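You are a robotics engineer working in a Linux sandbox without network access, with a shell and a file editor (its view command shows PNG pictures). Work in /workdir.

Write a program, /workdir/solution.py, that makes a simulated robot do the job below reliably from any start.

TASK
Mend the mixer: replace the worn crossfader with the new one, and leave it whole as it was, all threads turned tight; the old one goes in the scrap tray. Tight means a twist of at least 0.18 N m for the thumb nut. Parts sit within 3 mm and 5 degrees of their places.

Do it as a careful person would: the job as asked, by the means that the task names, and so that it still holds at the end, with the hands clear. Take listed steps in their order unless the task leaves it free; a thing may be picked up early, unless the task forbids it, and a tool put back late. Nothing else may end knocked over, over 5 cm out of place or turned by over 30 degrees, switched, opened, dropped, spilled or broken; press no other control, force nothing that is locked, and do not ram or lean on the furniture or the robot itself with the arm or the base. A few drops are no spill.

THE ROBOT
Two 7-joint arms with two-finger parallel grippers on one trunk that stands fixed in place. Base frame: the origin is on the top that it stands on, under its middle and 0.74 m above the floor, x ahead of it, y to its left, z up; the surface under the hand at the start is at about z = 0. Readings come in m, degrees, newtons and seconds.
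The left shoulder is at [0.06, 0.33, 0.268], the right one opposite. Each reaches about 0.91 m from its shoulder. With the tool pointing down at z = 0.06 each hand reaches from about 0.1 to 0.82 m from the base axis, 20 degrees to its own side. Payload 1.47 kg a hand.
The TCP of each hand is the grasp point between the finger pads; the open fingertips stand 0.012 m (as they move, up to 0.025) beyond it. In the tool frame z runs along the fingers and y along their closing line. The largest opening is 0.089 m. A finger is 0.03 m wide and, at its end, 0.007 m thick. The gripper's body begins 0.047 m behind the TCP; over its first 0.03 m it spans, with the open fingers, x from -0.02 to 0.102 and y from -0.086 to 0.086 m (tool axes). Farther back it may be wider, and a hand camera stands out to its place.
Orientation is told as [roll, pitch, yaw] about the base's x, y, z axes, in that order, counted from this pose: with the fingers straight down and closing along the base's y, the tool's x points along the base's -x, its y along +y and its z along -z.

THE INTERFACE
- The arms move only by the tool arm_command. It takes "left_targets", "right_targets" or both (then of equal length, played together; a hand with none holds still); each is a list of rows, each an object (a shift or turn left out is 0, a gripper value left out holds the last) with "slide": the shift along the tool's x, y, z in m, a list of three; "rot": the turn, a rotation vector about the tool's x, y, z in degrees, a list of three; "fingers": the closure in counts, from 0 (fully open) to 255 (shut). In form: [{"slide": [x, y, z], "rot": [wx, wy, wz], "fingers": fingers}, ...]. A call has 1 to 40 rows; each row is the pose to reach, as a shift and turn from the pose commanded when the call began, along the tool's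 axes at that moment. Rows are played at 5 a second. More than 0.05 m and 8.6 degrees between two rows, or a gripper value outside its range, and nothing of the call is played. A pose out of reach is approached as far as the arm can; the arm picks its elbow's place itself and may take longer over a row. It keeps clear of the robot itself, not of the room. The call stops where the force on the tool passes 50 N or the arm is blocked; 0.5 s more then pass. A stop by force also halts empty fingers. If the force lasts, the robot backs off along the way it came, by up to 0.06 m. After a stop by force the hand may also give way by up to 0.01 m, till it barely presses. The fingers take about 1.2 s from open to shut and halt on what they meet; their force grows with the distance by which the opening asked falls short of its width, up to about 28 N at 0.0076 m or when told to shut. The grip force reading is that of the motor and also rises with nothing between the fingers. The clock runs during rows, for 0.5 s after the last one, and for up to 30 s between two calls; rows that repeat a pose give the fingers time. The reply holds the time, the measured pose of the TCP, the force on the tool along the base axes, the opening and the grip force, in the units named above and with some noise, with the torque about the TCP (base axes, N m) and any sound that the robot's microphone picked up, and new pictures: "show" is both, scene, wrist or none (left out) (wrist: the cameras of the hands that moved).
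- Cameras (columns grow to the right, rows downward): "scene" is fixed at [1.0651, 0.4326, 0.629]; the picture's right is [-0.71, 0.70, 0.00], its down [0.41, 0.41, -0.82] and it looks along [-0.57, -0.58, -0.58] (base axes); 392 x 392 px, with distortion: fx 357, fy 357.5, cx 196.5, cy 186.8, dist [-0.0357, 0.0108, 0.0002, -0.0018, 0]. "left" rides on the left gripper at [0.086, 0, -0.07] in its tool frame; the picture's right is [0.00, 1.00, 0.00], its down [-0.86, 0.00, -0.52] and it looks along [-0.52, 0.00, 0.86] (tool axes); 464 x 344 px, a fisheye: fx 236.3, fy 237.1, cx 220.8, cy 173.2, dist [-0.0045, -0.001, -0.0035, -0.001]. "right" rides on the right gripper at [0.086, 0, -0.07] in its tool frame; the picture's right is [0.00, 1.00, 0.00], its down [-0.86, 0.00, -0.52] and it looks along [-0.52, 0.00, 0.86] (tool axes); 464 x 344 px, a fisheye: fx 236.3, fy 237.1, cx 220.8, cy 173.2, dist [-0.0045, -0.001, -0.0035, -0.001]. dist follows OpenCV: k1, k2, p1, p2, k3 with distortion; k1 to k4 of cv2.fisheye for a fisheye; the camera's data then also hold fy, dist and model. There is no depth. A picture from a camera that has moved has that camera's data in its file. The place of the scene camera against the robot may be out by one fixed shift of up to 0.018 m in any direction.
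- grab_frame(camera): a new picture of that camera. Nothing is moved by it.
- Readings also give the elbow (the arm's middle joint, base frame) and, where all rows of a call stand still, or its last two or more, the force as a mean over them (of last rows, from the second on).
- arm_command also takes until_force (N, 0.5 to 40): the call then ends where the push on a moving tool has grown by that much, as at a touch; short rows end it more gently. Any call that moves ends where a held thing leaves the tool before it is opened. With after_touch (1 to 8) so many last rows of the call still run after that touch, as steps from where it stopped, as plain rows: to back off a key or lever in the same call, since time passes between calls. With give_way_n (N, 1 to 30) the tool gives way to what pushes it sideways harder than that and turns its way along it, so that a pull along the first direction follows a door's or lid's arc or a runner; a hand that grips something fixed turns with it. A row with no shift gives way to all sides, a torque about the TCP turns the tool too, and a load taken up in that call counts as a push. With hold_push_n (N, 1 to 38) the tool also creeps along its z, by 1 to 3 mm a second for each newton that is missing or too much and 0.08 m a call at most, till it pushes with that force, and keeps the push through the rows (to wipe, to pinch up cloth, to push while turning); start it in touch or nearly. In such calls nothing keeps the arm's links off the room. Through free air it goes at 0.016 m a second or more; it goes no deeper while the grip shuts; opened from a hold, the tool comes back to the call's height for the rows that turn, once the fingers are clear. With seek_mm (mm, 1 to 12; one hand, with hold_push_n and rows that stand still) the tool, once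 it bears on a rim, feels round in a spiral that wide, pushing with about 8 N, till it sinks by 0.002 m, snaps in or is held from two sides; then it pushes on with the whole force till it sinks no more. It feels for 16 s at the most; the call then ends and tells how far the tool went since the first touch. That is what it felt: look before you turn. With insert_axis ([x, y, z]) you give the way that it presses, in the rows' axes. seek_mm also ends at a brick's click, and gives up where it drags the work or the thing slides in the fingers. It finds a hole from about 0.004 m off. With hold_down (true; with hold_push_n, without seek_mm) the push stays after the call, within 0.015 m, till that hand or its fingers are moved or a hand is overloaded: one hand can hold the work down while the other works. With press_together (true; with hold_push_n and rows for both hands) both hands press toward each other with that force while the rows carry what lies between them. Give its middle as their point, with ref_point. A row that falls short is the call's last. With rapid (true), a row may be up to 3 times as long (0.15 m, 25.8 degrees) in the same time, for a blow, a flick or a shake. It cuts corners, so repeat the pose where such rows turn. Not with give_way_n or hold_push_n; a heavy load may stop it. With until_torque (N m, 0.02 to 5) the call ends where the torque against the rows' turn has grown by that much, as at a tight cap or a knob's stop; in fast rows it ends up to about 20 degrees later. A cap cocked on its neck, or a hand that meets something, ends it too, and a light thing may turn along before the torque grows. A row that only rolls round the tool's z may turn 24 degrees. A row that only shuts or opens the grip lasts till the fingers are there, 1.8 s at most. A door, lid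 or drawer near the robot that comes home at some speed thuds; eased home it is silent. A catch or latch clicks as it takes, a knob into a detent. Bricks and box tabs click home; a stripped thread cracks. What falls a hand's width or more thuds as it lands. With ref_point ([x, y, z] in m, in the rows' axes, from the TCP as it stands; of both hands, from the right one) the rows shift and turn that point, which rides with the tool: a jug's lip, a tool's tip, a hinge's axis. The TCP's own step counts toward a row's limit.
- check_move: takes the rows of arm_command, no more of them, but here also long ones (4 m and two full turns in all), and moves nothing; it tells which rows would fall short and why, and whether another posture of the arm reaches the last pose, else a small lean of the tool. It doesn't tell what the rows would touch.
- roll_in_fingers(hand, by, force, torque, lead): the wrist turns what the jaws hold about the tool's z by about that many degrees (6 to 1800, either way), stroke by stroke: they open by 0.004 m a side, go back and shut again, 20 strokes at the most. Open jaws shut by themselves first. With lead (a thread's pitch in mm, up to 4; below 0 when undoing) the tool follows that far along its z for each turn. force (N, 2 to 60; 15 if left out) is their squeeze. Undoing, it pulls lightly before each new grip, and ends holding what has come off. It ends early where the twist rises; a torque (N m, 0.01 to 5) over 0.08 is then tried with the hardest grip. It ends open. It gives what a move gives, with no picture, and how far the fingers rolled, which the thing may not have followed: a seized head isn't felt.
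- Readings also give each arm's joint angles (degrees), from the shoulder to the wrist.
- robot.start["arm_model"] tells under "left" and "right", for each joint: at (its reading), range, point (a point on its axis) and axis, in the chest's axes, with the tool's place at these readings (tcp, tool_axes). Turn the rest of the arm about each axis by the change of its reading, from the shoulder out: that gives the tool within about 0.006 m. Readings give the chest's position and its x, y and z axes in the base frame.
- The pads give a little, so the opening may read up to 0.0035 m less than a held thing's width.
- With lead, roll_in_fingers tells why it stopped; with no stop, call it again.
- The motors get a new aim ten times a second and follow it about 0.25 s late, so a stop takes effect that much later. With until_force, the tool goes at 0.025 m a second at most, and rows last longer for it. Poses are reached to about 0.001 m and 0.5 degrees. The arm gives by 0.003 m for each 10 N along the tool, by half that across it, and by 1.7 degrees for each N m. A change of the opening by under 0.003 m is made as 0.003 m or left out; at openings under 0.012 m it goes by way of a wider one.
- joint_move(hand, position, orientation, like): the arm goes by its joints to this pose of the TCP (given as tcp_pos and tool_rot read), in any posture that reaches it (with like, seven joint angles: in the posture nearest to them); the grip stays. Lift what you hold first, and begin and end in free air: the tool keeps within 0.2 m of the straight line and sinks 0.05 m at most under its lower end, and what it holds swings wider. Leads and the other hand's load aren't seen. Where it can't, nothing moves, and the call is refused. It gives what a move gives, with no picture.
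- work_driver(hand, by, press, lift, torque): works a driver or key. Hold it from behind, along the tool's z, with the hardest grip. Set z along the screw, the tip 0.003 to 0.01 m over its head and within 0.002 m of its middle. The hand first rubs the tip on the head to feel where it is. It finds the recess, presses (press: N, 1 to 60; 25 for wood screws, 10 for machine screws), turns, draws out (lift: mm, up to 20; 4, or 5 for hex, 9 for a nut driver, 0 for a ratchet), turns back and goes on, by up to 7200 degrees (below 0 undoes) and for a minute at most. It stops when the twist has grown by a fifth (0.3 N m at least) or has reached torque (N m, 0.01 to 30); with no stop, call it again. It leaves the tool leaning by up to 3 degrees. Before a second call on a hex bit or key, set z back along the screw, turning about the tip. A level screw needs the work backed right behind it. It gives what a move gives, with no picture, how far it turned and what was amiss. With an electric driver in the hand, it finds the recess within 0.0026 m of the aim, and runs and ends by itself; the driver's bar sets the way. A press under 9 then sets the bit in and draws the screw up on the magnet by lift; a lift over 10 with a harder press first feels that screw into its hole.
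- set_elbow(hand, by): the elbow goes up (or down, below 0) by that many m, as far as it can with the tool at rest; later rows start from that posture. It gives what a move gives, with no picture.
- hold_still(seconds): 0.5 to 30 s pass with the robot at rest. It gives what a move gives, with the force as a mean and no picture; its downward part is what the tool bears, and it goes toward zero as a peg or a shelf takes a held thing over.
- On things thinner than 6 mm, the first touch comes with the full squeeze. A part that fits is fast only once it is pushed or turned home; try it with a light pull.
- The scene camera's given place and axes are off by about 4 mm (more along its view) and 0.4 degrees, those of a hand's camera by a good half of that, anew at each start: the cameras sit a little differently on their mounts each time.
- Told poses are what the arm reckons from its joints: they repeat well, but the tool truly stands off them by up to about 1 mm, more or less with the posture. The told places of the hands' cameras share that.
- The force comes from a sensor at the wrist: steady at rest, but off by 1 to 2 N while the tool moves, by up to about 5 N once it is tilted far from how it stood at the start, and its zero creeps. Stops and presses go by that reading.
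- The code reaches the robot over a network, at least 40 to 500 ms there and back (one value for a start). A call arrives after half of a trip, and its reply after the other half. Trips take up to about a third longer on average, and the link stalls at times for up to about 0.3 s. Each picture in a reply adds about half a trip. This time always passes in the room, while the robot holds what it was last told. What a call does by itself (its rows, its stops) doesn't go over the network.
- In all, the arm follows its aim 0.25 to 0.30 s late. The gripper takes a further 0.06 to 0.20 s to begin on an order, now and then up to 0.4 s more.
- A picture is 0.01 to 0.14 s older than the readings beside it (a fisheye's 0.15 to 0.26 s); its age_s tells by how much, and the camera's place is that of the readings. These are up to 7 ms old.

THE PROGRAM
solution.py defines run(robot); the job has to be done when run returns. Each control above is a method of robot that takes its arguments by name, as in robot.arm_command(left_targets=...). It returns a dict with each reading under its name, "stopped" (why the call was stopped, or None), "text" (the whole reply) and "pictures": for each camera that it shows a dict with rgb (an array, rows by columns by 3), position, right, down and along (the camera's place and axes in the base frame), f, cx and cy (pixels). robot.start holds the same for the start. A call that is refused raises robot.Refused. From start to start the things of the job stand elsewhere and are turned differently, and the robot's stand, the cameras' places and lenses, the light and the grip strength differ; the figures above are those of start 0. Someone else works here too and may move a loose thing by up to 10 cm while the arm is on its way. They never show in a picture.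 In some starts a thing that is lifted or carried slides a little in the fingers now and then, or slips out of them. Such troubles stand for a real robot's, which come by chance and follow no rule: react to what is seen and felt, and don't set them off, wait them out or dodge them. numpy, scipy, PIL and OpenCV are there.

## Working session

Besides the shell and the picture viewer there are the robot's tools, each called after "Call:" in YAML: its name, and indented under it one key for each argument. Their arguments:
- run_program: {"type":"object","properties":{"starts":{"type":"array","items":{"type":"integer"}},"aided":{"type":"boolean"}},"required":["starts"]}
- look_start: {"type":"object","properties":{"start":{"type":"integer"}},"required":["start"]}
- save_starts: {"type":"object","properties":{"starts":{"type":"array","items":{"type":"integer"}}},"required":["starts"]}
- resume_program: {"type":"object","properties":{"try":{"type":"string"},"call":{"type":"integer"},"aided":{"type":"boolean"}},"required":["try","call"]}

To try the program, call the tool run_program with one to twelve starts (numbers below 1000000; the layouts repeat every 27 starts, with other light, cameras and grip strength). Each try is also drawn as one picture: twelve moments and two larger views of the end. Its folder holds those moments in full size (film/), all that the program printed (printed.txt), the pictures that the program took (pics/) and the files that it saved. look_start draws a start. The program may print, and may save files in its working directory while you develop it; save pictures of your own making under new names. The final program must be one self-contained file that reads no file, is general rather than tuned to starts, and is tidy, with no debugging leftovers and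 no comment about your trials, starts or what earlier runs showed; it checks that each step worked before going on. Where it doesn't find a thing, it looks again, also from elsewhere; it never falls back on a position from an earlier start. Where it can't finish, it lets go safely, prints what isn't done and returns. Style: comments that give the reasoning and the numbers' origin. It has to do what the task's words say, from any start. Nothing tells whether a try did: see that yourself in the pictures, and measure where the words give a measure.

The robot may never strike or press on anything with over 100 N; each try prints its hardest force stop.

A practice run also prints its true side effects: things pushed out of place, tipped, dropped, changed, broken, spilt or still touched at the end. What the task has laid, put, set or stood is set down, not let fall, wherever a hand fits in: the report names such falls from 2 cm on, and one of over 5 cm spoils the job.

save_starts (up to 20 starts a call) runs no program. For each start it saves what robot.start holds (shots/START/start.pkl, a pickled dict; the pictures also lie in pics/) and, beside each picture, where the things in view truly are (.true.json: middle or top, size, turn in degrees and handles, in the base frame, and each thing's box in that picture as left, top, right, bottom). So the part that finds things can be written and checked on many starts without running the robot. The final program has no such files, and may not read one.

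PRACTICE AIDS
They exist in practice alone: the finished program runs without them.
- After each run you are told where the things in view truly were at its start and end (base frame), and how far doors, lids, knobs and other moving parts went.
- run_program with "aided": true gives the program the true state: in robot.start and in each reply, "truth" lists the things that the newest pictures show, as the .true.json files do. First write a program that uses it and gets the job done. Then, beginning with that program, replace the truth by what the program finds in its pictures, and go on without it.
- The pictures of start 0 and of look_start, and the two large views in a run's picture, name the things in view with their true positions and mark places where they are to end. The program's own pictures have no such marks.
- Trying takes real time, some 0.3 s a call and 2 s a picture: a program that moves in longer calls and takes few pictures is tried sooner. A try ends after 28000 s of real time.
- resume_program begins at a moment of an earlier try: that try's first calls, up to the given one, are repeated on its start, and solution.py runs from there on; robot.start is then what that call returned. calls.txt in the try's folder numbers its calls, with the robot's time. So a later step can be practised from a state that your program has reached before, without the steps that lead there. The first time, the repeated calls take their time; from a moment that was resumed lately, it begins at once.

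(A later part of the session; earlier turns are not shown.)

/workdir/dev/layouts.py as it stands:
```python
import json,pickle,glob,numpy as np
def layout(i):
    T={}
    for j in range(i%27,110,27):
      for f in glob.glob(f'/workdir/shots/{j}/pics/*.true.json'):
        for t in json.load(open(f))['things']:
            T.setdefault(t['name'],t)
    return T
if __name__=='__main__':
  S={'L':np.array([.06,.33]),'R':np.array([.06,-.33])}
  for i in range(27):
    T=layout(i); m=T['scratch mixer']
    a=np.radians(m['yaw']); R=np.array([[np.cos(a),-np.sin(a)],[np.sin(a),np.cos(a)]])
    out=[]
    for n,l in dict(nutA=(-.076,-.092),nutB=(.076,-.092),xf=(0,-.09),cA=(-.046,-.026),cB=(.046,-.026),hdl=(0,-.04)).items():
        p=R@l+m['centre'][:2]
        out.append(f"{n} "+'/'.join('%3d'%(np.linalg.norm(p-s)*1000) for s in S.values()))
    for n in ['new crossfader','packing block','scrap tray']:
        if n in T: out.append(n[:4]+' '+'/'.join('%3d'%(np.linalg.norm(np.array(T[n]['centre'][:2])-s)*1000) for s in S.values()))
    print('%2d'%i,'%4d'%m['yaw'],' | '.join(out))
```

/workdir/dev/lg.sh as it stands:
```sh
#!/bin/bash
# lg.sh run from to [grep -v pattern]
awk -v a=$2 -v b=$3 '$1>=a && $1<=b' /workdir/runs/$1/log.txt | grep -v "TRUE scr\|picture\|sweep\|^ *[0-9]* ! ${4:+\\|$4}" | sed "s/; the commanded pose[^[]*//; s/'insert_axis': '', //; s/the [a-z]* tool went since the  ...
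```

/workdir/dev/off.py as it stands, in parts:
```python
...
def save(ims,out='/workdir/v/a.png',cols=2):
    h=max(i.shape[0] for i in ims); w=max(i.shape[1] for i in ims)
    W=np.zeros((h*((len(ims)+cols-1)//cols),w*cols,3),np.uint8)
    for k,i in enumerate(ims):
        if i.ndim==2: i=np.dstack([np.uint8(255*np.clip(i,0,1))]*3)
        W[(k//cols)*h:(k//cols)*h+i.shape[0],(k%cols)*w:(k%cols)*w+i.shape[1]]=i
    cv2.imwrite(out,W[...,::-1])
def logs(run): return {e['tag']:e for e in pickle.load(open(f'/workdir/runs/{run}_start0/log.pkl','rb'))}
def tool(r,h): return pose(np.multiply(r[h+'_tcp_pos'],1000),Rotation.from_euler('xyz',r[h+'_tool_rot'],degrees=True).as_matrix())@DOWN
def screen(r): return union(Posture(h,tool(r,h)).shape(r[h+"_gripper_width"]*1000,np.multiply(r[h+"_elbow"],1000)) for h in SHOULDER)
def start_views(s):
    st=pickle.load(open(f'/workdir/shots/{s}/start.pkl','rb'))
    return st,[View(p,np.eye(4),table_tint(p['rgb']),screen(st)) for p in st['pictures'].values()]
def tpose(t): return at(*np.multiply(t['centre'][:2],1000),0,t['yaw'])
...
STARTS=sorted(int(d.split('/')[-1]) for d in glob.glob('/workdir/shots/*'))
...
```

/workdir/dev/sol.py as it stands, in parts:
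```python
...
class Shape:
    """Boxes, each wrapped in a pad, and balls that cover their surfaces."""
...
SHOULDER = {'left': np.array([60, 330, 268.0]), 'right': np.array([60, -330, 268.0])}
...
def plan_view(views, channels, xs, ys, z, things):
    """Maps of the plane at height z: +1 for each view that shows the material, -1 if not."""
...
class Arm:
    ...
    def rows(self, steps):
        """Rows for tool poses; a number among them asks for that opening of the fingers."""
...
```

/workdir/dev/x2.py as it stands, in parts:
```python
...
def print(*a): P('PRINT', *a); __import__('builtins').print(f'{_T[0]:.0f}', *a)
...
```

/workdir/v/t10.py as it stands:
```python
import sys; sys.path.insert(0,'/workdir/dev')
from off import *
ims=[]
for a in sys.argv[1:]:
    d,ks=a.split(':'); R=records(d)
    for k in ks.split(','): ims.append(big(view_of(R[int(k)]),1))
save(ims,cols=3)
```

```bash
cd /workdir; sort -n v/mock.txt | cut -c1-200 | grep -v " ok " | tail; grep -c " ok " v/mock.txt; W=230 dev/lg.sh 020_start61 0 110 "view\|TRUE"
```

```text
26
 0 > survey
 1 #1 l 3r (445.5 122.9 380.2) (0 0 0) F(-0.1 -0.1 -0.3) Tz -0.01 w88.8 j7 -150 
 2 #2 r 1r (361.1 -150.7 379.9) (0 0 0) F(0.1 0.1 -0.2) Tz -0.01 w88.8 j7 -140 
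 8 #3 l 21r (430.1 380.3 380.1) (0 22 170) F(0.0 0.6 -0.5) Tz -0.03 w88.8 j7 -14 
 13 #5 r 21r (430.1 -380.0 379.7) (0 22 -170) F(0.3 0.0 -0.2) Tz -0.03 w88.8 j7 -14 
 13 > calibrate left
 23 #8 r 4r (339.5 -499.8 379.6) (-0 0 180) F(-0.4 0.5 -0.2) Tz 0.00 w88.8 j7 -19 
 28 #9 l 15r (661.5 45.8 201.7) (0 0 -130) F(0.1 0.5 -0.6) Tz 0.00 w88.8 j7 78 
 33 #11 l 10r (661.9 44.7 201.2) (0 0 154) F(-0.1 0.1 -0.3) Tz 0.00 w88.8 j7 6 
 36 #13 l 10r (660.1 43.2 200.9) (-0 0 80) F(0.0 0.3 -0.2) Tz -0.01 w88.8 j7 -65 
 36 mixer (629.4 19.5 0.0) yaw 130.7 share 0.82 n 555 (-1.8 2.4 4.3)(-0.20 0.01 0.03)
 36 > calibrate right
 42 #15 l 19r (358.0 468.7 381.3) (-4 -2 173) F(1.6 -3.3 1.2) Tz -0.13 w88.8 j7 -33 row 19: the force on the tool passed its limit at 64 N (the readings are from after the stop); the commanded p [('stops so far', '1, the hardest a
 42 PRINT Trying again: the left hand cannot draw back
 42 > recover
 42 > survey
 44 #16 l 1r (357.7 468.5 381.3) (-3 -2 174) F(0.8 -2.7 1.0) Tz -0.08 w84.8 j7 -33 [('stops so far', '1, the hardest at 64 N')]
 45 #17 r 1r (339.7 -499.7 379.9) (0 0 180) F(0.2 0.0 0.2) Tz 0.00 w88.8 j7 -19 [('stops so far', '1, the hardest at 64 N')]
 46 #18 l 5r (432.0 380.9 382.8) (1 23 172) F(0.0 0.8 -0.7) Tz -0.02 w84.8 j7 -32 [('stops so far', '1, the hardest at 64 N')]
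 48 #19 l 1r (429.9 380.5 379.2) (0 22 170) F(0.0 0.7 -0.7) Tz -0.02 w84.8 j7 -33 [('stops so far', '1, the hardest at 64 N')]
 49 #20 l 1r (429.9 380.4 379.4) (0 22 170) F(-0.2 0.8 -0.8) Tz -0.02 w88.8 j7 -33 [('stops so far', '1, the hardest at 64 N')]
 51 #22 r 4r (430.2 -379.8 380.8) (-0 22 -170) F(0.1 0.3 -0.1) Tz -0.04 w88.8 j7 -15 [('stops so far', '1, the hardest at 64 N')]
 51 > calibrate left
 62 #25 r 4r (339.2 -499.4 379.8) (-0 0 180) F(0.2 0.0 -0.3) Tz 0.00 w88.8 j7 -20 [('stops so far', '1, the hardest at 64 N')]
 66 #26 l 15r (660.5 45.9 203.3) (0 -0 -131) F(-0.2 0.1 -0.2) Tz 0.00 w88.8 j7 88 [('stops so far', '1, the hardest at 64 N')]
 68 #27 l set_elbow (660.5 46.0 203.3) (0 -0 -131) F(-0.2 0.1 -0.2) Tz 0.00 w88.8 j7 82 {'by': (0.01834387040958097)} [('stops so far', '1, the hardest at 64 N')]
 72 #29 l 10r (660.9 43.8 203.3) (0 0 155) F(-0.1 0.2 -0.3) Tz 0.00 w88.8 j7 11 [('stops so far', '1, the hardest at 64 N')]
 76 #31 l 10r (659.5 42.7 202.7) (-0 0 79) F(-0.2 0.1 -0.1) Tz 0.00 w88.8 j7 -61 [('stops so far', '1, the hardest at 64 N')]
 77 #32 l set_elbow (659.4 42.7 202.7) (-0 0 80) F(-0.3 0.1 -0.4) Tz 0.00 w88.8 j7 -66 {'by': (0.019274546505148406)} [('stops so far', '1, the hardest at 64 N')]
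 77 mixer (629.3 19.2 0.0) yaw 130.7 share 0.79 n 534 (0.2 -0.1 -0.2)(-0.00 -0.00 0.00)
 77 > calibrate right
 84 #34 l 19r (358.4 467.3 381.2) (-3 -2 172) F(0.3 -3.3 1.9) Tz -0.07 w88.8 j7 -31 row 19: the force on the tool passed its limit at 61 N (the readings are from after the stop); the commanded p [('stops so far', '2, the hardest a
 84 PRINT Trying again: the left hand cannot draw back
 84 > recover
 84 > survey
 85 #35 l 1r (358.0 467.3 381.6) (-2 -0 173) F(0.4 -2.9 1.2) Tz -0.08 w84.8 j7 -31 [('stops so far', '2, the hardest at 64 N')]
 86 #36 r 1r (338.9 -499.3 380.1) (-0 0 180) F(0.0 0.4 0.1) Tz -0.01 w88.8 j7 -20 [('stops so far', '2, the hardest at 64 N')]
 88 #37 l 5r (430.8 380.6 382.5) (1 23 171) F(0.1 0.9 -0.7) Tz -0.03 w84.8 j7 -28 [('stops so far', '2, the hardest at 64 N')]
 89 #38 l 1r (430.8 380.6 382.4) (1 23 171) F(0.0 0.9 -0.6) Tz -0.03 w88.8 j7 -28 [('stops so far', '2, the hardest at 64 N')]
 91 #40 r 4r (429.0 -379.3 381.3) (-0 22 -170) F(-0.3 0.3 0.1) Tz -0.04 w88.8 j7 -15 [('stops so far', '2, the hardest at 64 N')]
 91 > calibrate left
 101 #43 r 4r (338.4 -500.1 379.7) (-0 0 180) F(-0.1 0.6 -0.2) Tz -0.01 w88.8 j7 -20 [('stops so far', '2, the hardest at 64 N')]
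 105 #44 l 15r (668.4 44.8 214.9) (1 -0 -130) F(0.0 -0.4 0.4) Tz 0.01 w88.8 j7 86 [('stops so far', '2, the hardest at 64 N')]
 105 PRINT Trying again: the left hand did not get where it was sent
 105 > recover
 106 #45 l 1r (668.0 44.9 214.4) (2 -0 -130) F(0.0 0.3 -0.2) Tz 0.00 w88.8 j7 86 [('stops so far', '2, the hardest at 64 N')]
 107 #46 l 3r (667.1 45.8 243.3) (2 -1 -130) F(-0.4 0.2 0.0) Tz 0.00 w88.8 j7 85 [('stops so far', '2, the hardest at 64 N')]
 107 > survey
 109 #47 l 4r (666.4 47.1 299.7) (2 -1 -130) F(0.0 0.2 -0.2) Tz 0.00 w88.8 j7 80 [('stops so far', '2, the hardest at 64 N')]
 110 #48 r 1r (339.0 -499.3 380.0) (-0 0 -180) F(0.0 0.8 -0.2) Tz -0.01 w88.8 j7 -20 [('stops so far', '2, the hardest at 64 N')]
```

```bash
cd /workdir && W=200 dev/lg.sh 020_start39 600 715 "set_elbow"
```

```text
 600 #229 l 1r (543.2 -209.3 41.2) (-15 0 88) F(0.5 -0.3 0.0) Tz 0.02 w32.0 j7 -30 
 601 #230 l 3r (534.7 -208.8 70.4) (-15 0 88) F(0.7 -0.3 -0.1) Tz 0.03 w32.0 j7 -29 
 601 > push_on new crossfader
 601 > fetch new crossfader function
 601 > find new crossfader right (766.5 -118.5 26.8) yaw -45.0 up (0.41 -0.00 -0.91)
 608 #231 l 26r (340.4 500.4 379.6) (-0 0 180) F(0.6 -0.6 0.1) Tz 0.01 w32.0 j7 -16 
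 614 #232 r 22r (688.2 -132.7 78.9) (-0 24 135) F(0.5 0.0 0.5) Tz -0.02 w0.0 j7 101 
 617 #234 r 1r (688.3 -133.5 77.7) (-0 24 135) F(0.2 -0.2 -0.1) Tz -0.01 w36.1 j7 95 
 617 view 24 right
 617 recognise new crossfader 0 starts 0.00 None
 617 TRUE new crossfader (780 -136 9) 30.0 90
 617 recognise new crossfader 12 starts 1.20 (777.8 -130.5 9.0) yaw 30.2 up (-0.00 1.00 0.00)
 617 TRUE new crossfader (780 -136 9) 30.0 90
 617 > grasp right grip(w40 (-3.4 23.6 9.3) z(0.28 -0.96 -0.00)) new crossfader
 622 #236 r 12r (770.9 -145.5 65.9) (-0 16 -150) F(0.8 0.2 0.0) Tz 0.00 w36.1 j7 -0 
 625 #238 r 1r (770.3 -145.1 65.4) (-0 16 -150) F(0.7 0.3 -0.5) Tz 0.00 w54.7 j7 -10 
 627 #239 r 7r (778.7 -140.3 32.7) (-0 16 -150) F(0.9 0.5 0.1) Tz -0.01 w54.7 j7 -10 {'until_force': 6} 
 630 #240 r 1r (779.1 -140.4 34.5) (0 16 -150) F(-0.6 -1.2 3.7) Tz -0.02 w23.2 j7 -10 
 630 PRINT Trying again: the fingers did not close on the new crossfader
 630 > recover
 631 #241 r 1r (778.9 -140.2 32.4) (0 16 -150) F(0.8 0.4 -0.1) Tz -0.01 w36.8 j7 -10 
 632 #242 r 3r (770.9 -144.3 61.1) (0 16 -150) F(0.9 0.1 0.0) Tz 0.00 w36.8 j7 -10 
 632 > push_on new crossfader
 632 > fetch new crossfader function
 632 > find new crossfader right (779.5 -140.3 32.6) yaw 30.2 up (0.28 0.00 -0.96)
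 635 #243 r 4r (713.0 -92.4 83.8) (0 16 -150) F(0.4 0.2 -0.2) Tz -0.01 w36.8 j7 -2 
 635 view 25 right
 635 recognise new crossfader 1 starts 0.00 None
 635 TRUE new crossfader (786 -143 9) 30.0 90
 635 recognise new crossfader 13 starts 0.68 (781.9 -135.5 17.5) yaw 31.2
 635 TRUE new crossfader (786 -143 9) 30.0 90
 640 #245 r 12r (726.6 -185.8 92.6) (0 15 -75) F(0.7 0.3 -0.4) Tz 0.01 w36.8 j7 -88 
 641 view 26 right
 641 recognise new crossfader 13 starts 0.56 (782.0 -136.2 17.5) yaw 31.0
 641 TRUE new crossfader (786 -143 9) 30.0 90
 641 > grasp right grip(w18 (-3.8 0.0 22.8) z(0.28 -0.00 -0.96)) new crossfader
 644 #248 r 1r (726.9 -186.7 92.8) (0 15 -75) F(0.7 0.0 -0.8) Tz 0.01 w32.0 j7 -96 
 647 #249 r 11r (769.9 -143.0 73.1) (-0 16 -149) F(0.5 0.1 -0.4) Tz -0.01 w32.0 j7 -21 
 649 #250 r 7r (778.6 -137.7 40.5) (-0 16 -149) F(0.6 0.2 -0.4) Tz -0.01 w32.0 j7 -21 {'until_force': 6} 
 651 #251 r 1r (778.4 -137.9 40.4) (-0 16 -149) F(0.6 0.3 -0.3) Tz -0.02 w23.2 j7 -21 
 651 PRINT Trying again: the fingers did not close on the new crossfader
 651 > recover
 652 #252 r 1r (778.4 -137.9 40.3) (-0 16 -149) F(0.5 0.3 -0.6) Tz -0.02 w36.8 j7 -21 
 654 #253 r 3r (770.5 -141.9 69.0) (-0 16 -149) F(0.6 0.0 -0.5) Tz 0.00 w36.8 j7 -21 
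 654 > push_on new crossfader
 654 > fetch new crossfader function
 654 > find new crossfader right (778.8 -138.1 40.3) yaw 31.0 up (0.28 0.00 -0.96)
 656 #254 r 4r (715.9 -98.5 92.2) (-0 16 -149) F(0.4 0.1 -0.5) Tz -0.01 w36.8 j7 -15 
 656 view 27 right
 656 recognise new crossfader 1 starts 0.75 (780.4 -133.2 17.5) yaw 30.9
 656 TRUE new crossfader (784 -140 9) 30.0 90
 656 recognise new crossfader 13 starts 1.42 (782.3 -135.5 9.0) yaw 29.9 up (-0.00 1.00 0.00)
 656 TRUE new crossfader (784 -140 9) 30.0 90
 656 > grasp right grip(w40 (-3.4 23.6 9.3) z(0.28 -0.96 -0.00)) new crossfader
 660 #256 r 4r (775.1 -150.1 65.4) (0 16 -150) F(0.4 0.1 -0.4) Tz -0.01 w36.8 j7 -20 
 662 #257 r 1r (775.1 -150.1 65.4) (0 16 -150) F(0.4 0.0 -0.3) Tz 0.00 w54.7 j7 -20 
 665 #258 r 7r (783.7 -145.5 33.3) (0 16 -150) F(0.5 0.3 -0.5) Tz -0.01 w54.7 j7 -20 {'until_force': 6} 
 667 #259 r 1r (783.7 -145.3 34.2) (0 16 -150) F(0.3 -0.3 2.5) Tz 0.00 w23.2 j7 -20 
 667 PRINT Trying again: the fingers did not close on the new crossfader
 667 > recover
 668 #260 r 1r (783.3 -145.1 31.9) (0 16 -150) F(0.6 0.2 0.0) Tz 0.00 w36.8 j7 -20 
 670 #261 r 3r (775.2 -149.0 59.4) (0 16 -150) F(0.5 0.0 -0.3) Tz 0.00 w36.8 j7 -20 
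 670 > push_on new crossfader
 670 > fetch new crossfader function
 670 > find new crossfader right (784.0 -145.2 32.6) yaw 29.9 up (0.28 0.00 -0.96)
 672 #262 r 4r (717.1 -97.0 83.7) (0 16 -150) F(0.5 0.1 -0.7) Tz 0.01 w36.8 j7 -15 
 672 view 28 right
 672 recognise new crossfader 1 starts 0.00 None
 672 TRUE new crossfader (792 -148 9) 30.0 90
 672 recognise new crossfader 13 starts 0.70 (787.2 -140.9 17.5) yaw 30.6
 672 TRUE new crossfader (792 -148 9) 30.0 90
 677 #264 r 12r (732.6 -191.5 92.7) (0 15 -75) F(0.4 0.3 -0.4) Tz 0.01 w36.8 j7 -97 
 677 view 29 right
 677 recognise new crossfader 13 starts 0.55 (787.5 -141.5 17.5) yaw 30.5
 677 TRUE new crossfader (792 -148 9) 30.0 90
 677 > grasp right grip(w18 (-3.8 0.0 22.8) z(0.28 -0.00 -0.96)) new crossfader
 680 #266 r 1r (732.8 -192.1 92.2) (-0 15 -75) F(0.2 -0.1 -0.3) Tz -0.01 w32.0 j7 -97 
 683 #267 r 12r (775.7 -148.5 72.7) (-0 16 -150) F(0.6 0.0 -0.9) Tz 0.00 w32.0 j7 -21 
 685 #268 r 7r (784.2 -143.7 40.8) (-0 16 -150) F(0.6 0.0 -0.4) Tz 0.01 w32.0 j7 -21 {'until_force': 6} 
 687 #269 r 1r (783.9 -143.5 40.5) (-0 16 -150) F(0.5 0.1 -0.3) Tz 0.00 w23.2 j7 -21 
 687 PRINT Trying again: the fingers did not close on the new crossfader
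 687 > recover
 689 #270 r 1r (784.0 -143.4 40.5) (-0 16 -150) F(0.6 -0.1 -0.2) Tz 0.01 w36.8 j7 -21 
 690 #271 r 3r (775.8 -148.0 69.6) (-0 16 -150) F(0.3 0.0 -0.6) Tz 0.00 w36.8 j7 -21 
 690 > push_on new crossfader
 690 > fetch new crossfader function
 690 > find new crossfader right (784.2 -143.4 40.3) yaw 30.5 up (0.28 0.00 -0.96)
 693 #272 r 4r (721.7 -103.3 92.0) (-0 16 -150) F(0.1 0.2 -0.7) Tz -0.02 w36.8 j7 -15 
 693 view 30 right
 693 recognise new crossfader 1 starts 0.77 (786.2 -138.7 17.5) yaw 30.2
 693 TRUE new crossfader (790 -145 9) 29.0 90
 693 recognise new crossfader 13 starts 0.92 (788.1 -140.3 9.0) yaw 31.1 up (0.00 1.00 0.00)
 693 TRUE new crossfader (790 -145 9) 29.0 90
 697 #274 r 12r (733.5 -191.4 84.3) (-0 15 -75) F(0.9 0.4 -0.1) Tz 0.03 w36.8 j7 -96 
 697 view 31 right
 697 recognise new crossfader 13 starts 1.21 (788.2 -141.2 9.0) yaw 29.5 up (-0.00 1.00 0.00)
 697 TRUE new crossfader (790 -145 9) 29.0 90
 697 > grasp right grip(w40 (-3.4 23.6 9.3) z(0.28 -0.96 -0.00)) new crossfader
 702 #276 r 12r (780.8 -155.9 65.0) (-0 16 -151) F(0.6 0.1 -0.7) Tz 0.00 w36.8 j7 -20 
 704 #277 r 1r (781.0 -155.9 65.3) (-0 16 -151) F(0.6 -0.1 -0.7) Tz 0.00 w54.7 j7 -20 
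 706 #278 r 7r (789.4 -150.8 32.8) (-0 16 -151) F(0.5 0.2 0.0) Tz 0.00 w54.7 j7 -20 {'until_force': 6} 
 708 #279 r 1r (789.5 -151.4 34.4) (-0 16 -151) F(-0.8 0.1 3.1) Tz 0.01 w23.2 j7 -20 
 708 PRINT Stopped: the fingers did not close on the new crossfader. Not done: fit the new crossfader; put the plate back; tighten a thumb nut; tighten a thumb nut; put a channel fader cap back; put a
 708 > finish
 710 #280 r 22r (752.1 -160.7 206.8) (-0 16 -151) F(0.3 -0.3 -0.4) Tz 0.02 w0.0 j7 -19 row 5: the held thing left the tool[('heard', 'thud')]
 710 PRINT The right hand is not clear: the right hand cannot draw back
 710 END real 914.1070322990417 cpu 41.767852275
```

```bash
cd /workdir && python3 v/t10.py 020_start39:24,25,26,28,29,30 && cp v/a.png v/b.png; python3 v/t10.py 020_start61:0,1,2,3,4,5
```

```text
(no output)
```

View /workdir/v/b.png

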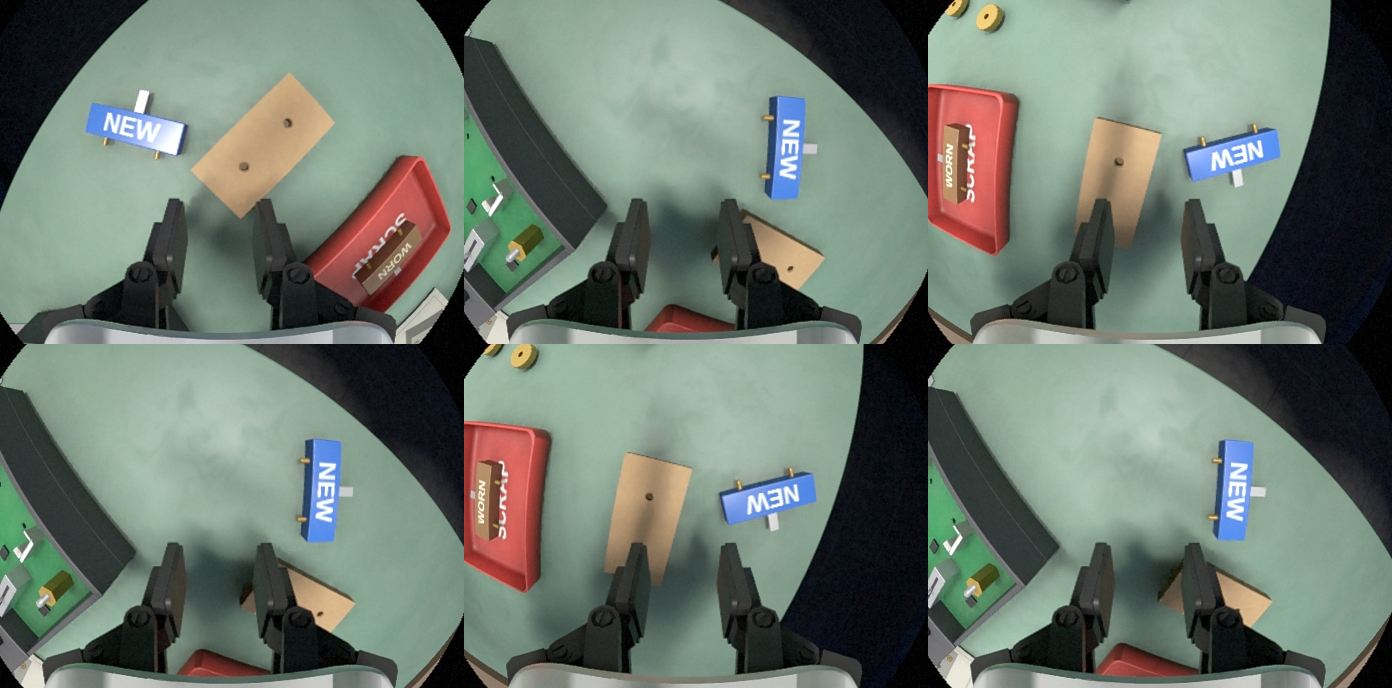

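View /workdir/runs/020_start61/film.png

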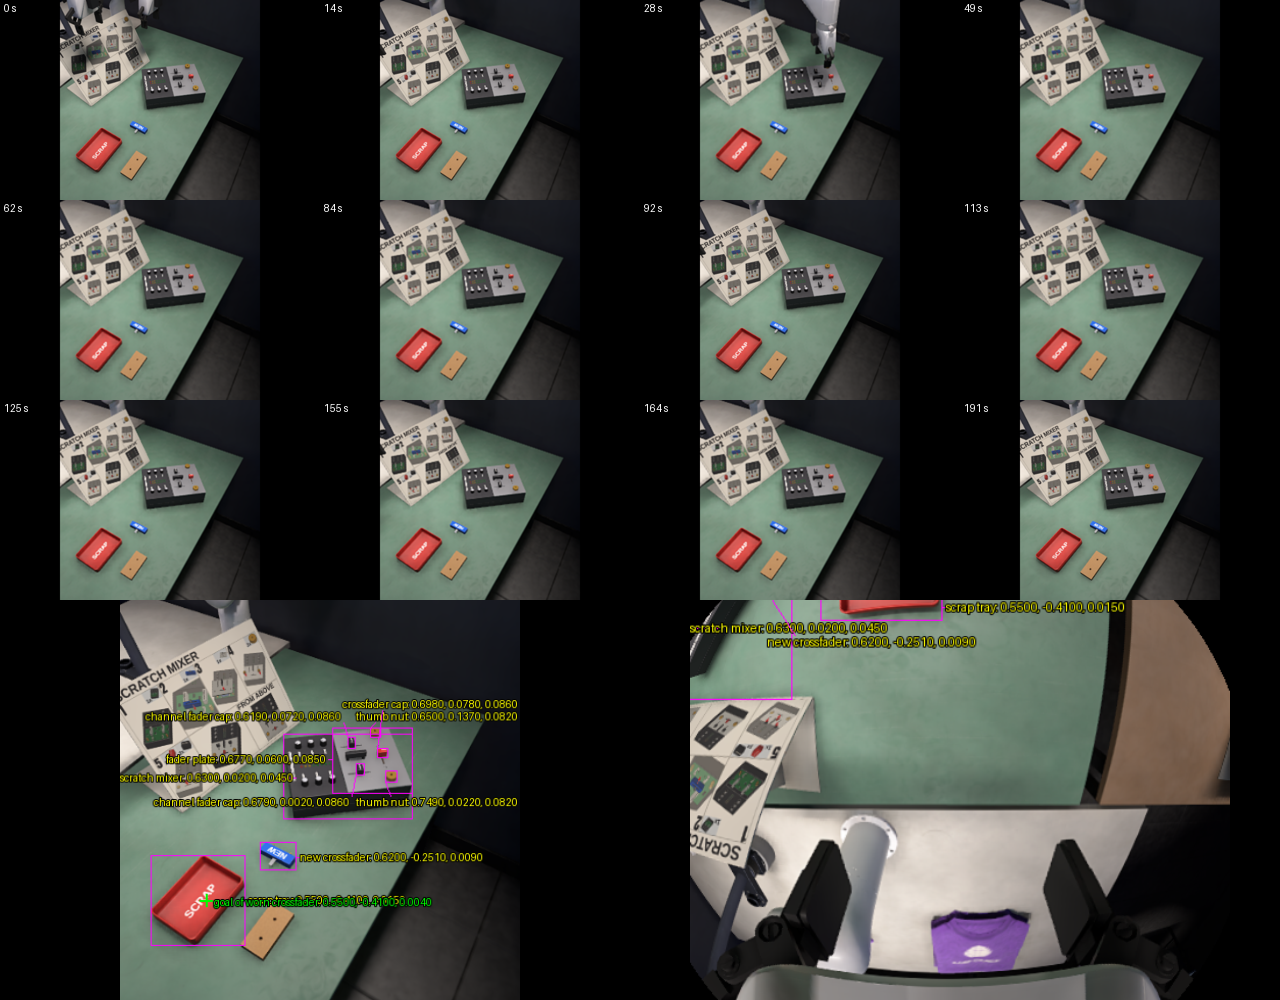

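View /workdir/v/a.png

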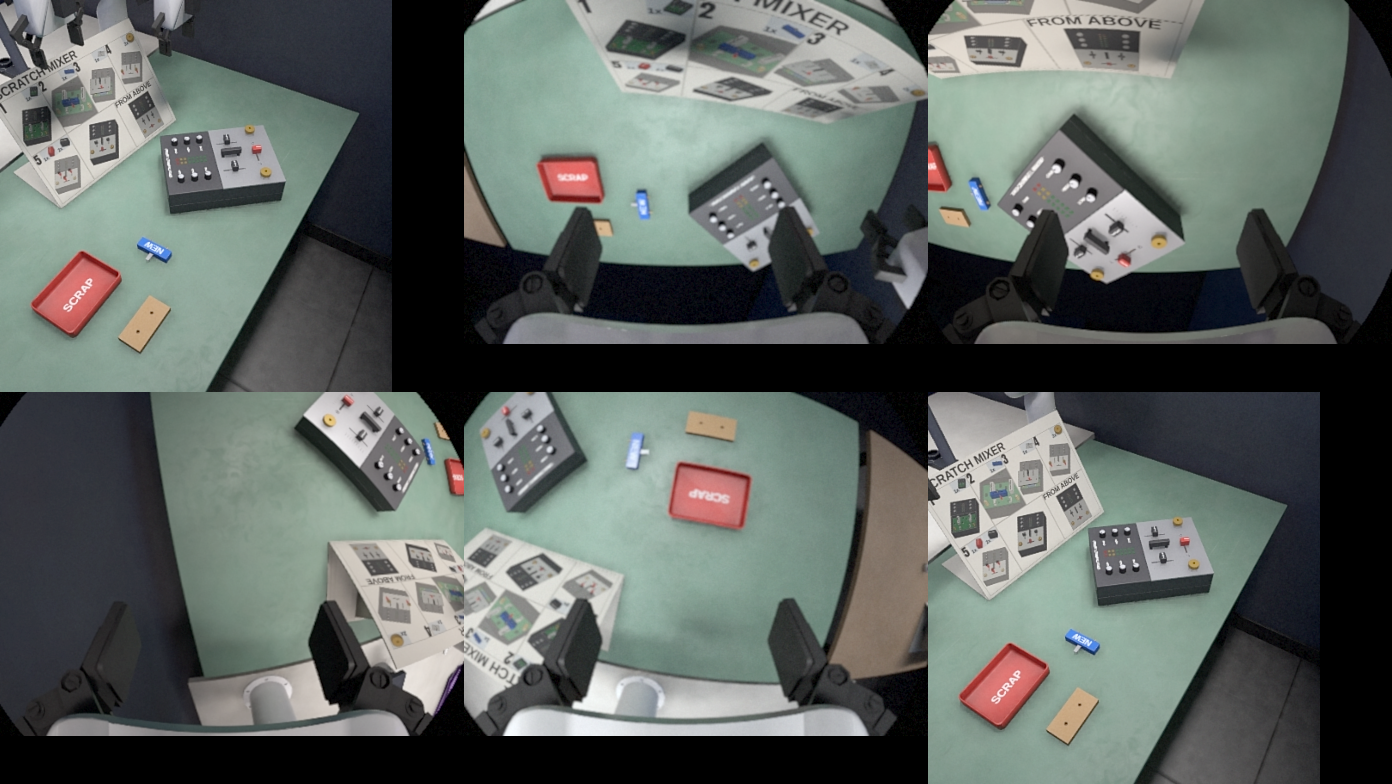

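```bash
cd /workdir && cat > v/w1.py <<'EOF'
import sys; sys.path.insert(0,'dev')
from off import *
xs,ys=np.arange(-200,1300,10),np.arange(-1000,1001,10); ims=[]; sc=[]
for n in range(27):
    s=[k for k in STARTS if k%27==n][0]; st,V=start_views(s)
    t=plan_view(V,['table'],xs,ys,0,Shape())['table']>0
    cols=ys[t.sum(0)>12]; rows=xs[t.sum(1)>20]
    print(n,s,'y',cols.min(),cols.max(),'x',rows.min(),rows.max(), 'tcp',[np.multiply(st[h+'_tcp_pos'],1000).round().astype(int).tolist() for h in SHOULDER])
    im=cv2.resize((255*(st['pictures']['scene']['rgb']/255.)**.55).astype(np.uint8),(220,220),interpolation=cv2.INTER_AREA); cv2.putText(im,str(n),(4,18),0,.6,(255,255,0),2); sc.append(im)
save(sc,cols=7)
EOF
python3 v/w1.py
```

```text
0 0 y -670 570 x 170 870 tcp [[416, 203, 320], [361, -152, 321]]
1 1 y -590 670 x 150 860 tcp [[356, 295, 335], [379, -96, 313]]
2 2 y -480 780 x 140 860 tcp [[317, 230, 374], [665, -330, 216]]
3 3 y -580 680 x 140 860 tcp [[367, 135, 318], [376, -110, 364]]
4 4 y -680 570 x 140 870 tcp [[352, 170, 349], [375, -115, 296]]
5 5 y -580 670 x 150 860 tcp [[294, 654, 281], [384, -76, 324]]
6 6 y -580 670 x 140 860 tcp [[348, 179, 352], [372, -120, 326]]
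7 7 y -760 480 x 160 860 tcp [[376, 110, 353], [414, -207, 305]]
8 8 y -570 680 x 140 860 tcp [[326, 628, 354], [362, -149, 347]]
9 9 y -570 680 x 130 860 tcp [[439, 252, 314], [440, -146, 297]]
10 10 y -680 570 x 140 860 tcp [[376, 111, 311], [324, -220, 374]]
11 11 y -570 680 x 150 860 tcp [[332, 624, 332], [375, -112, 306]]
12 12 y -580 670 x 140 860 tcp [[358, 158, 329], [435, -158, 282]]
13 13 y -580 670 x 140 860 tcp [[333, 207, 354], [387, -66, 337]]
14 14 y -580 680 x 140 860 tcp [[391, 248, 355], [387, -64, 309]]
15 15 y -570 660 x 150 860 tcp [[416, 202, 310], [550, -330, 310]]
16 16 y -560 670 x 150 860 tcp [[347, 183, 349], [445, -127, 289]]
17 17 y -470 770 x 150 850 tcp [[417, 272, 331], [319, -36, 372]]
18 18 y -570 670 x 160 870 tcp [[379, 265, 296], [383, -83, 368]]
19 19 y -680 580 x 140 860 tcp [[388, 560, 374], [351, -174, 354]]
20 20 y -570 680 x 130 860 tcp [[420, 193, 306], [368, -132, 312]]
21 21 y -670 570 x 140 850 tcp [[338, 197, 363], [431, -167, 277]]
22 22 y -580 680 x 130 850 tcp [[362, 151, 313], [368, -137, 325]]
23 23 y -470 740 x 130 850 tcp [[317, 229, 375], [389, -41, 330]]
24 24 y -570 670 x 140 860 tcp [[341, 192, 348], [666, -331, 216]]
25 25 y -780 470 x -50 660 tcp [[318, 41, 369], [371, -277, 304]]
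26 26 y -580 680 x 160 860 tcp [[378, 267, 307], [386, -66, 308]]
```

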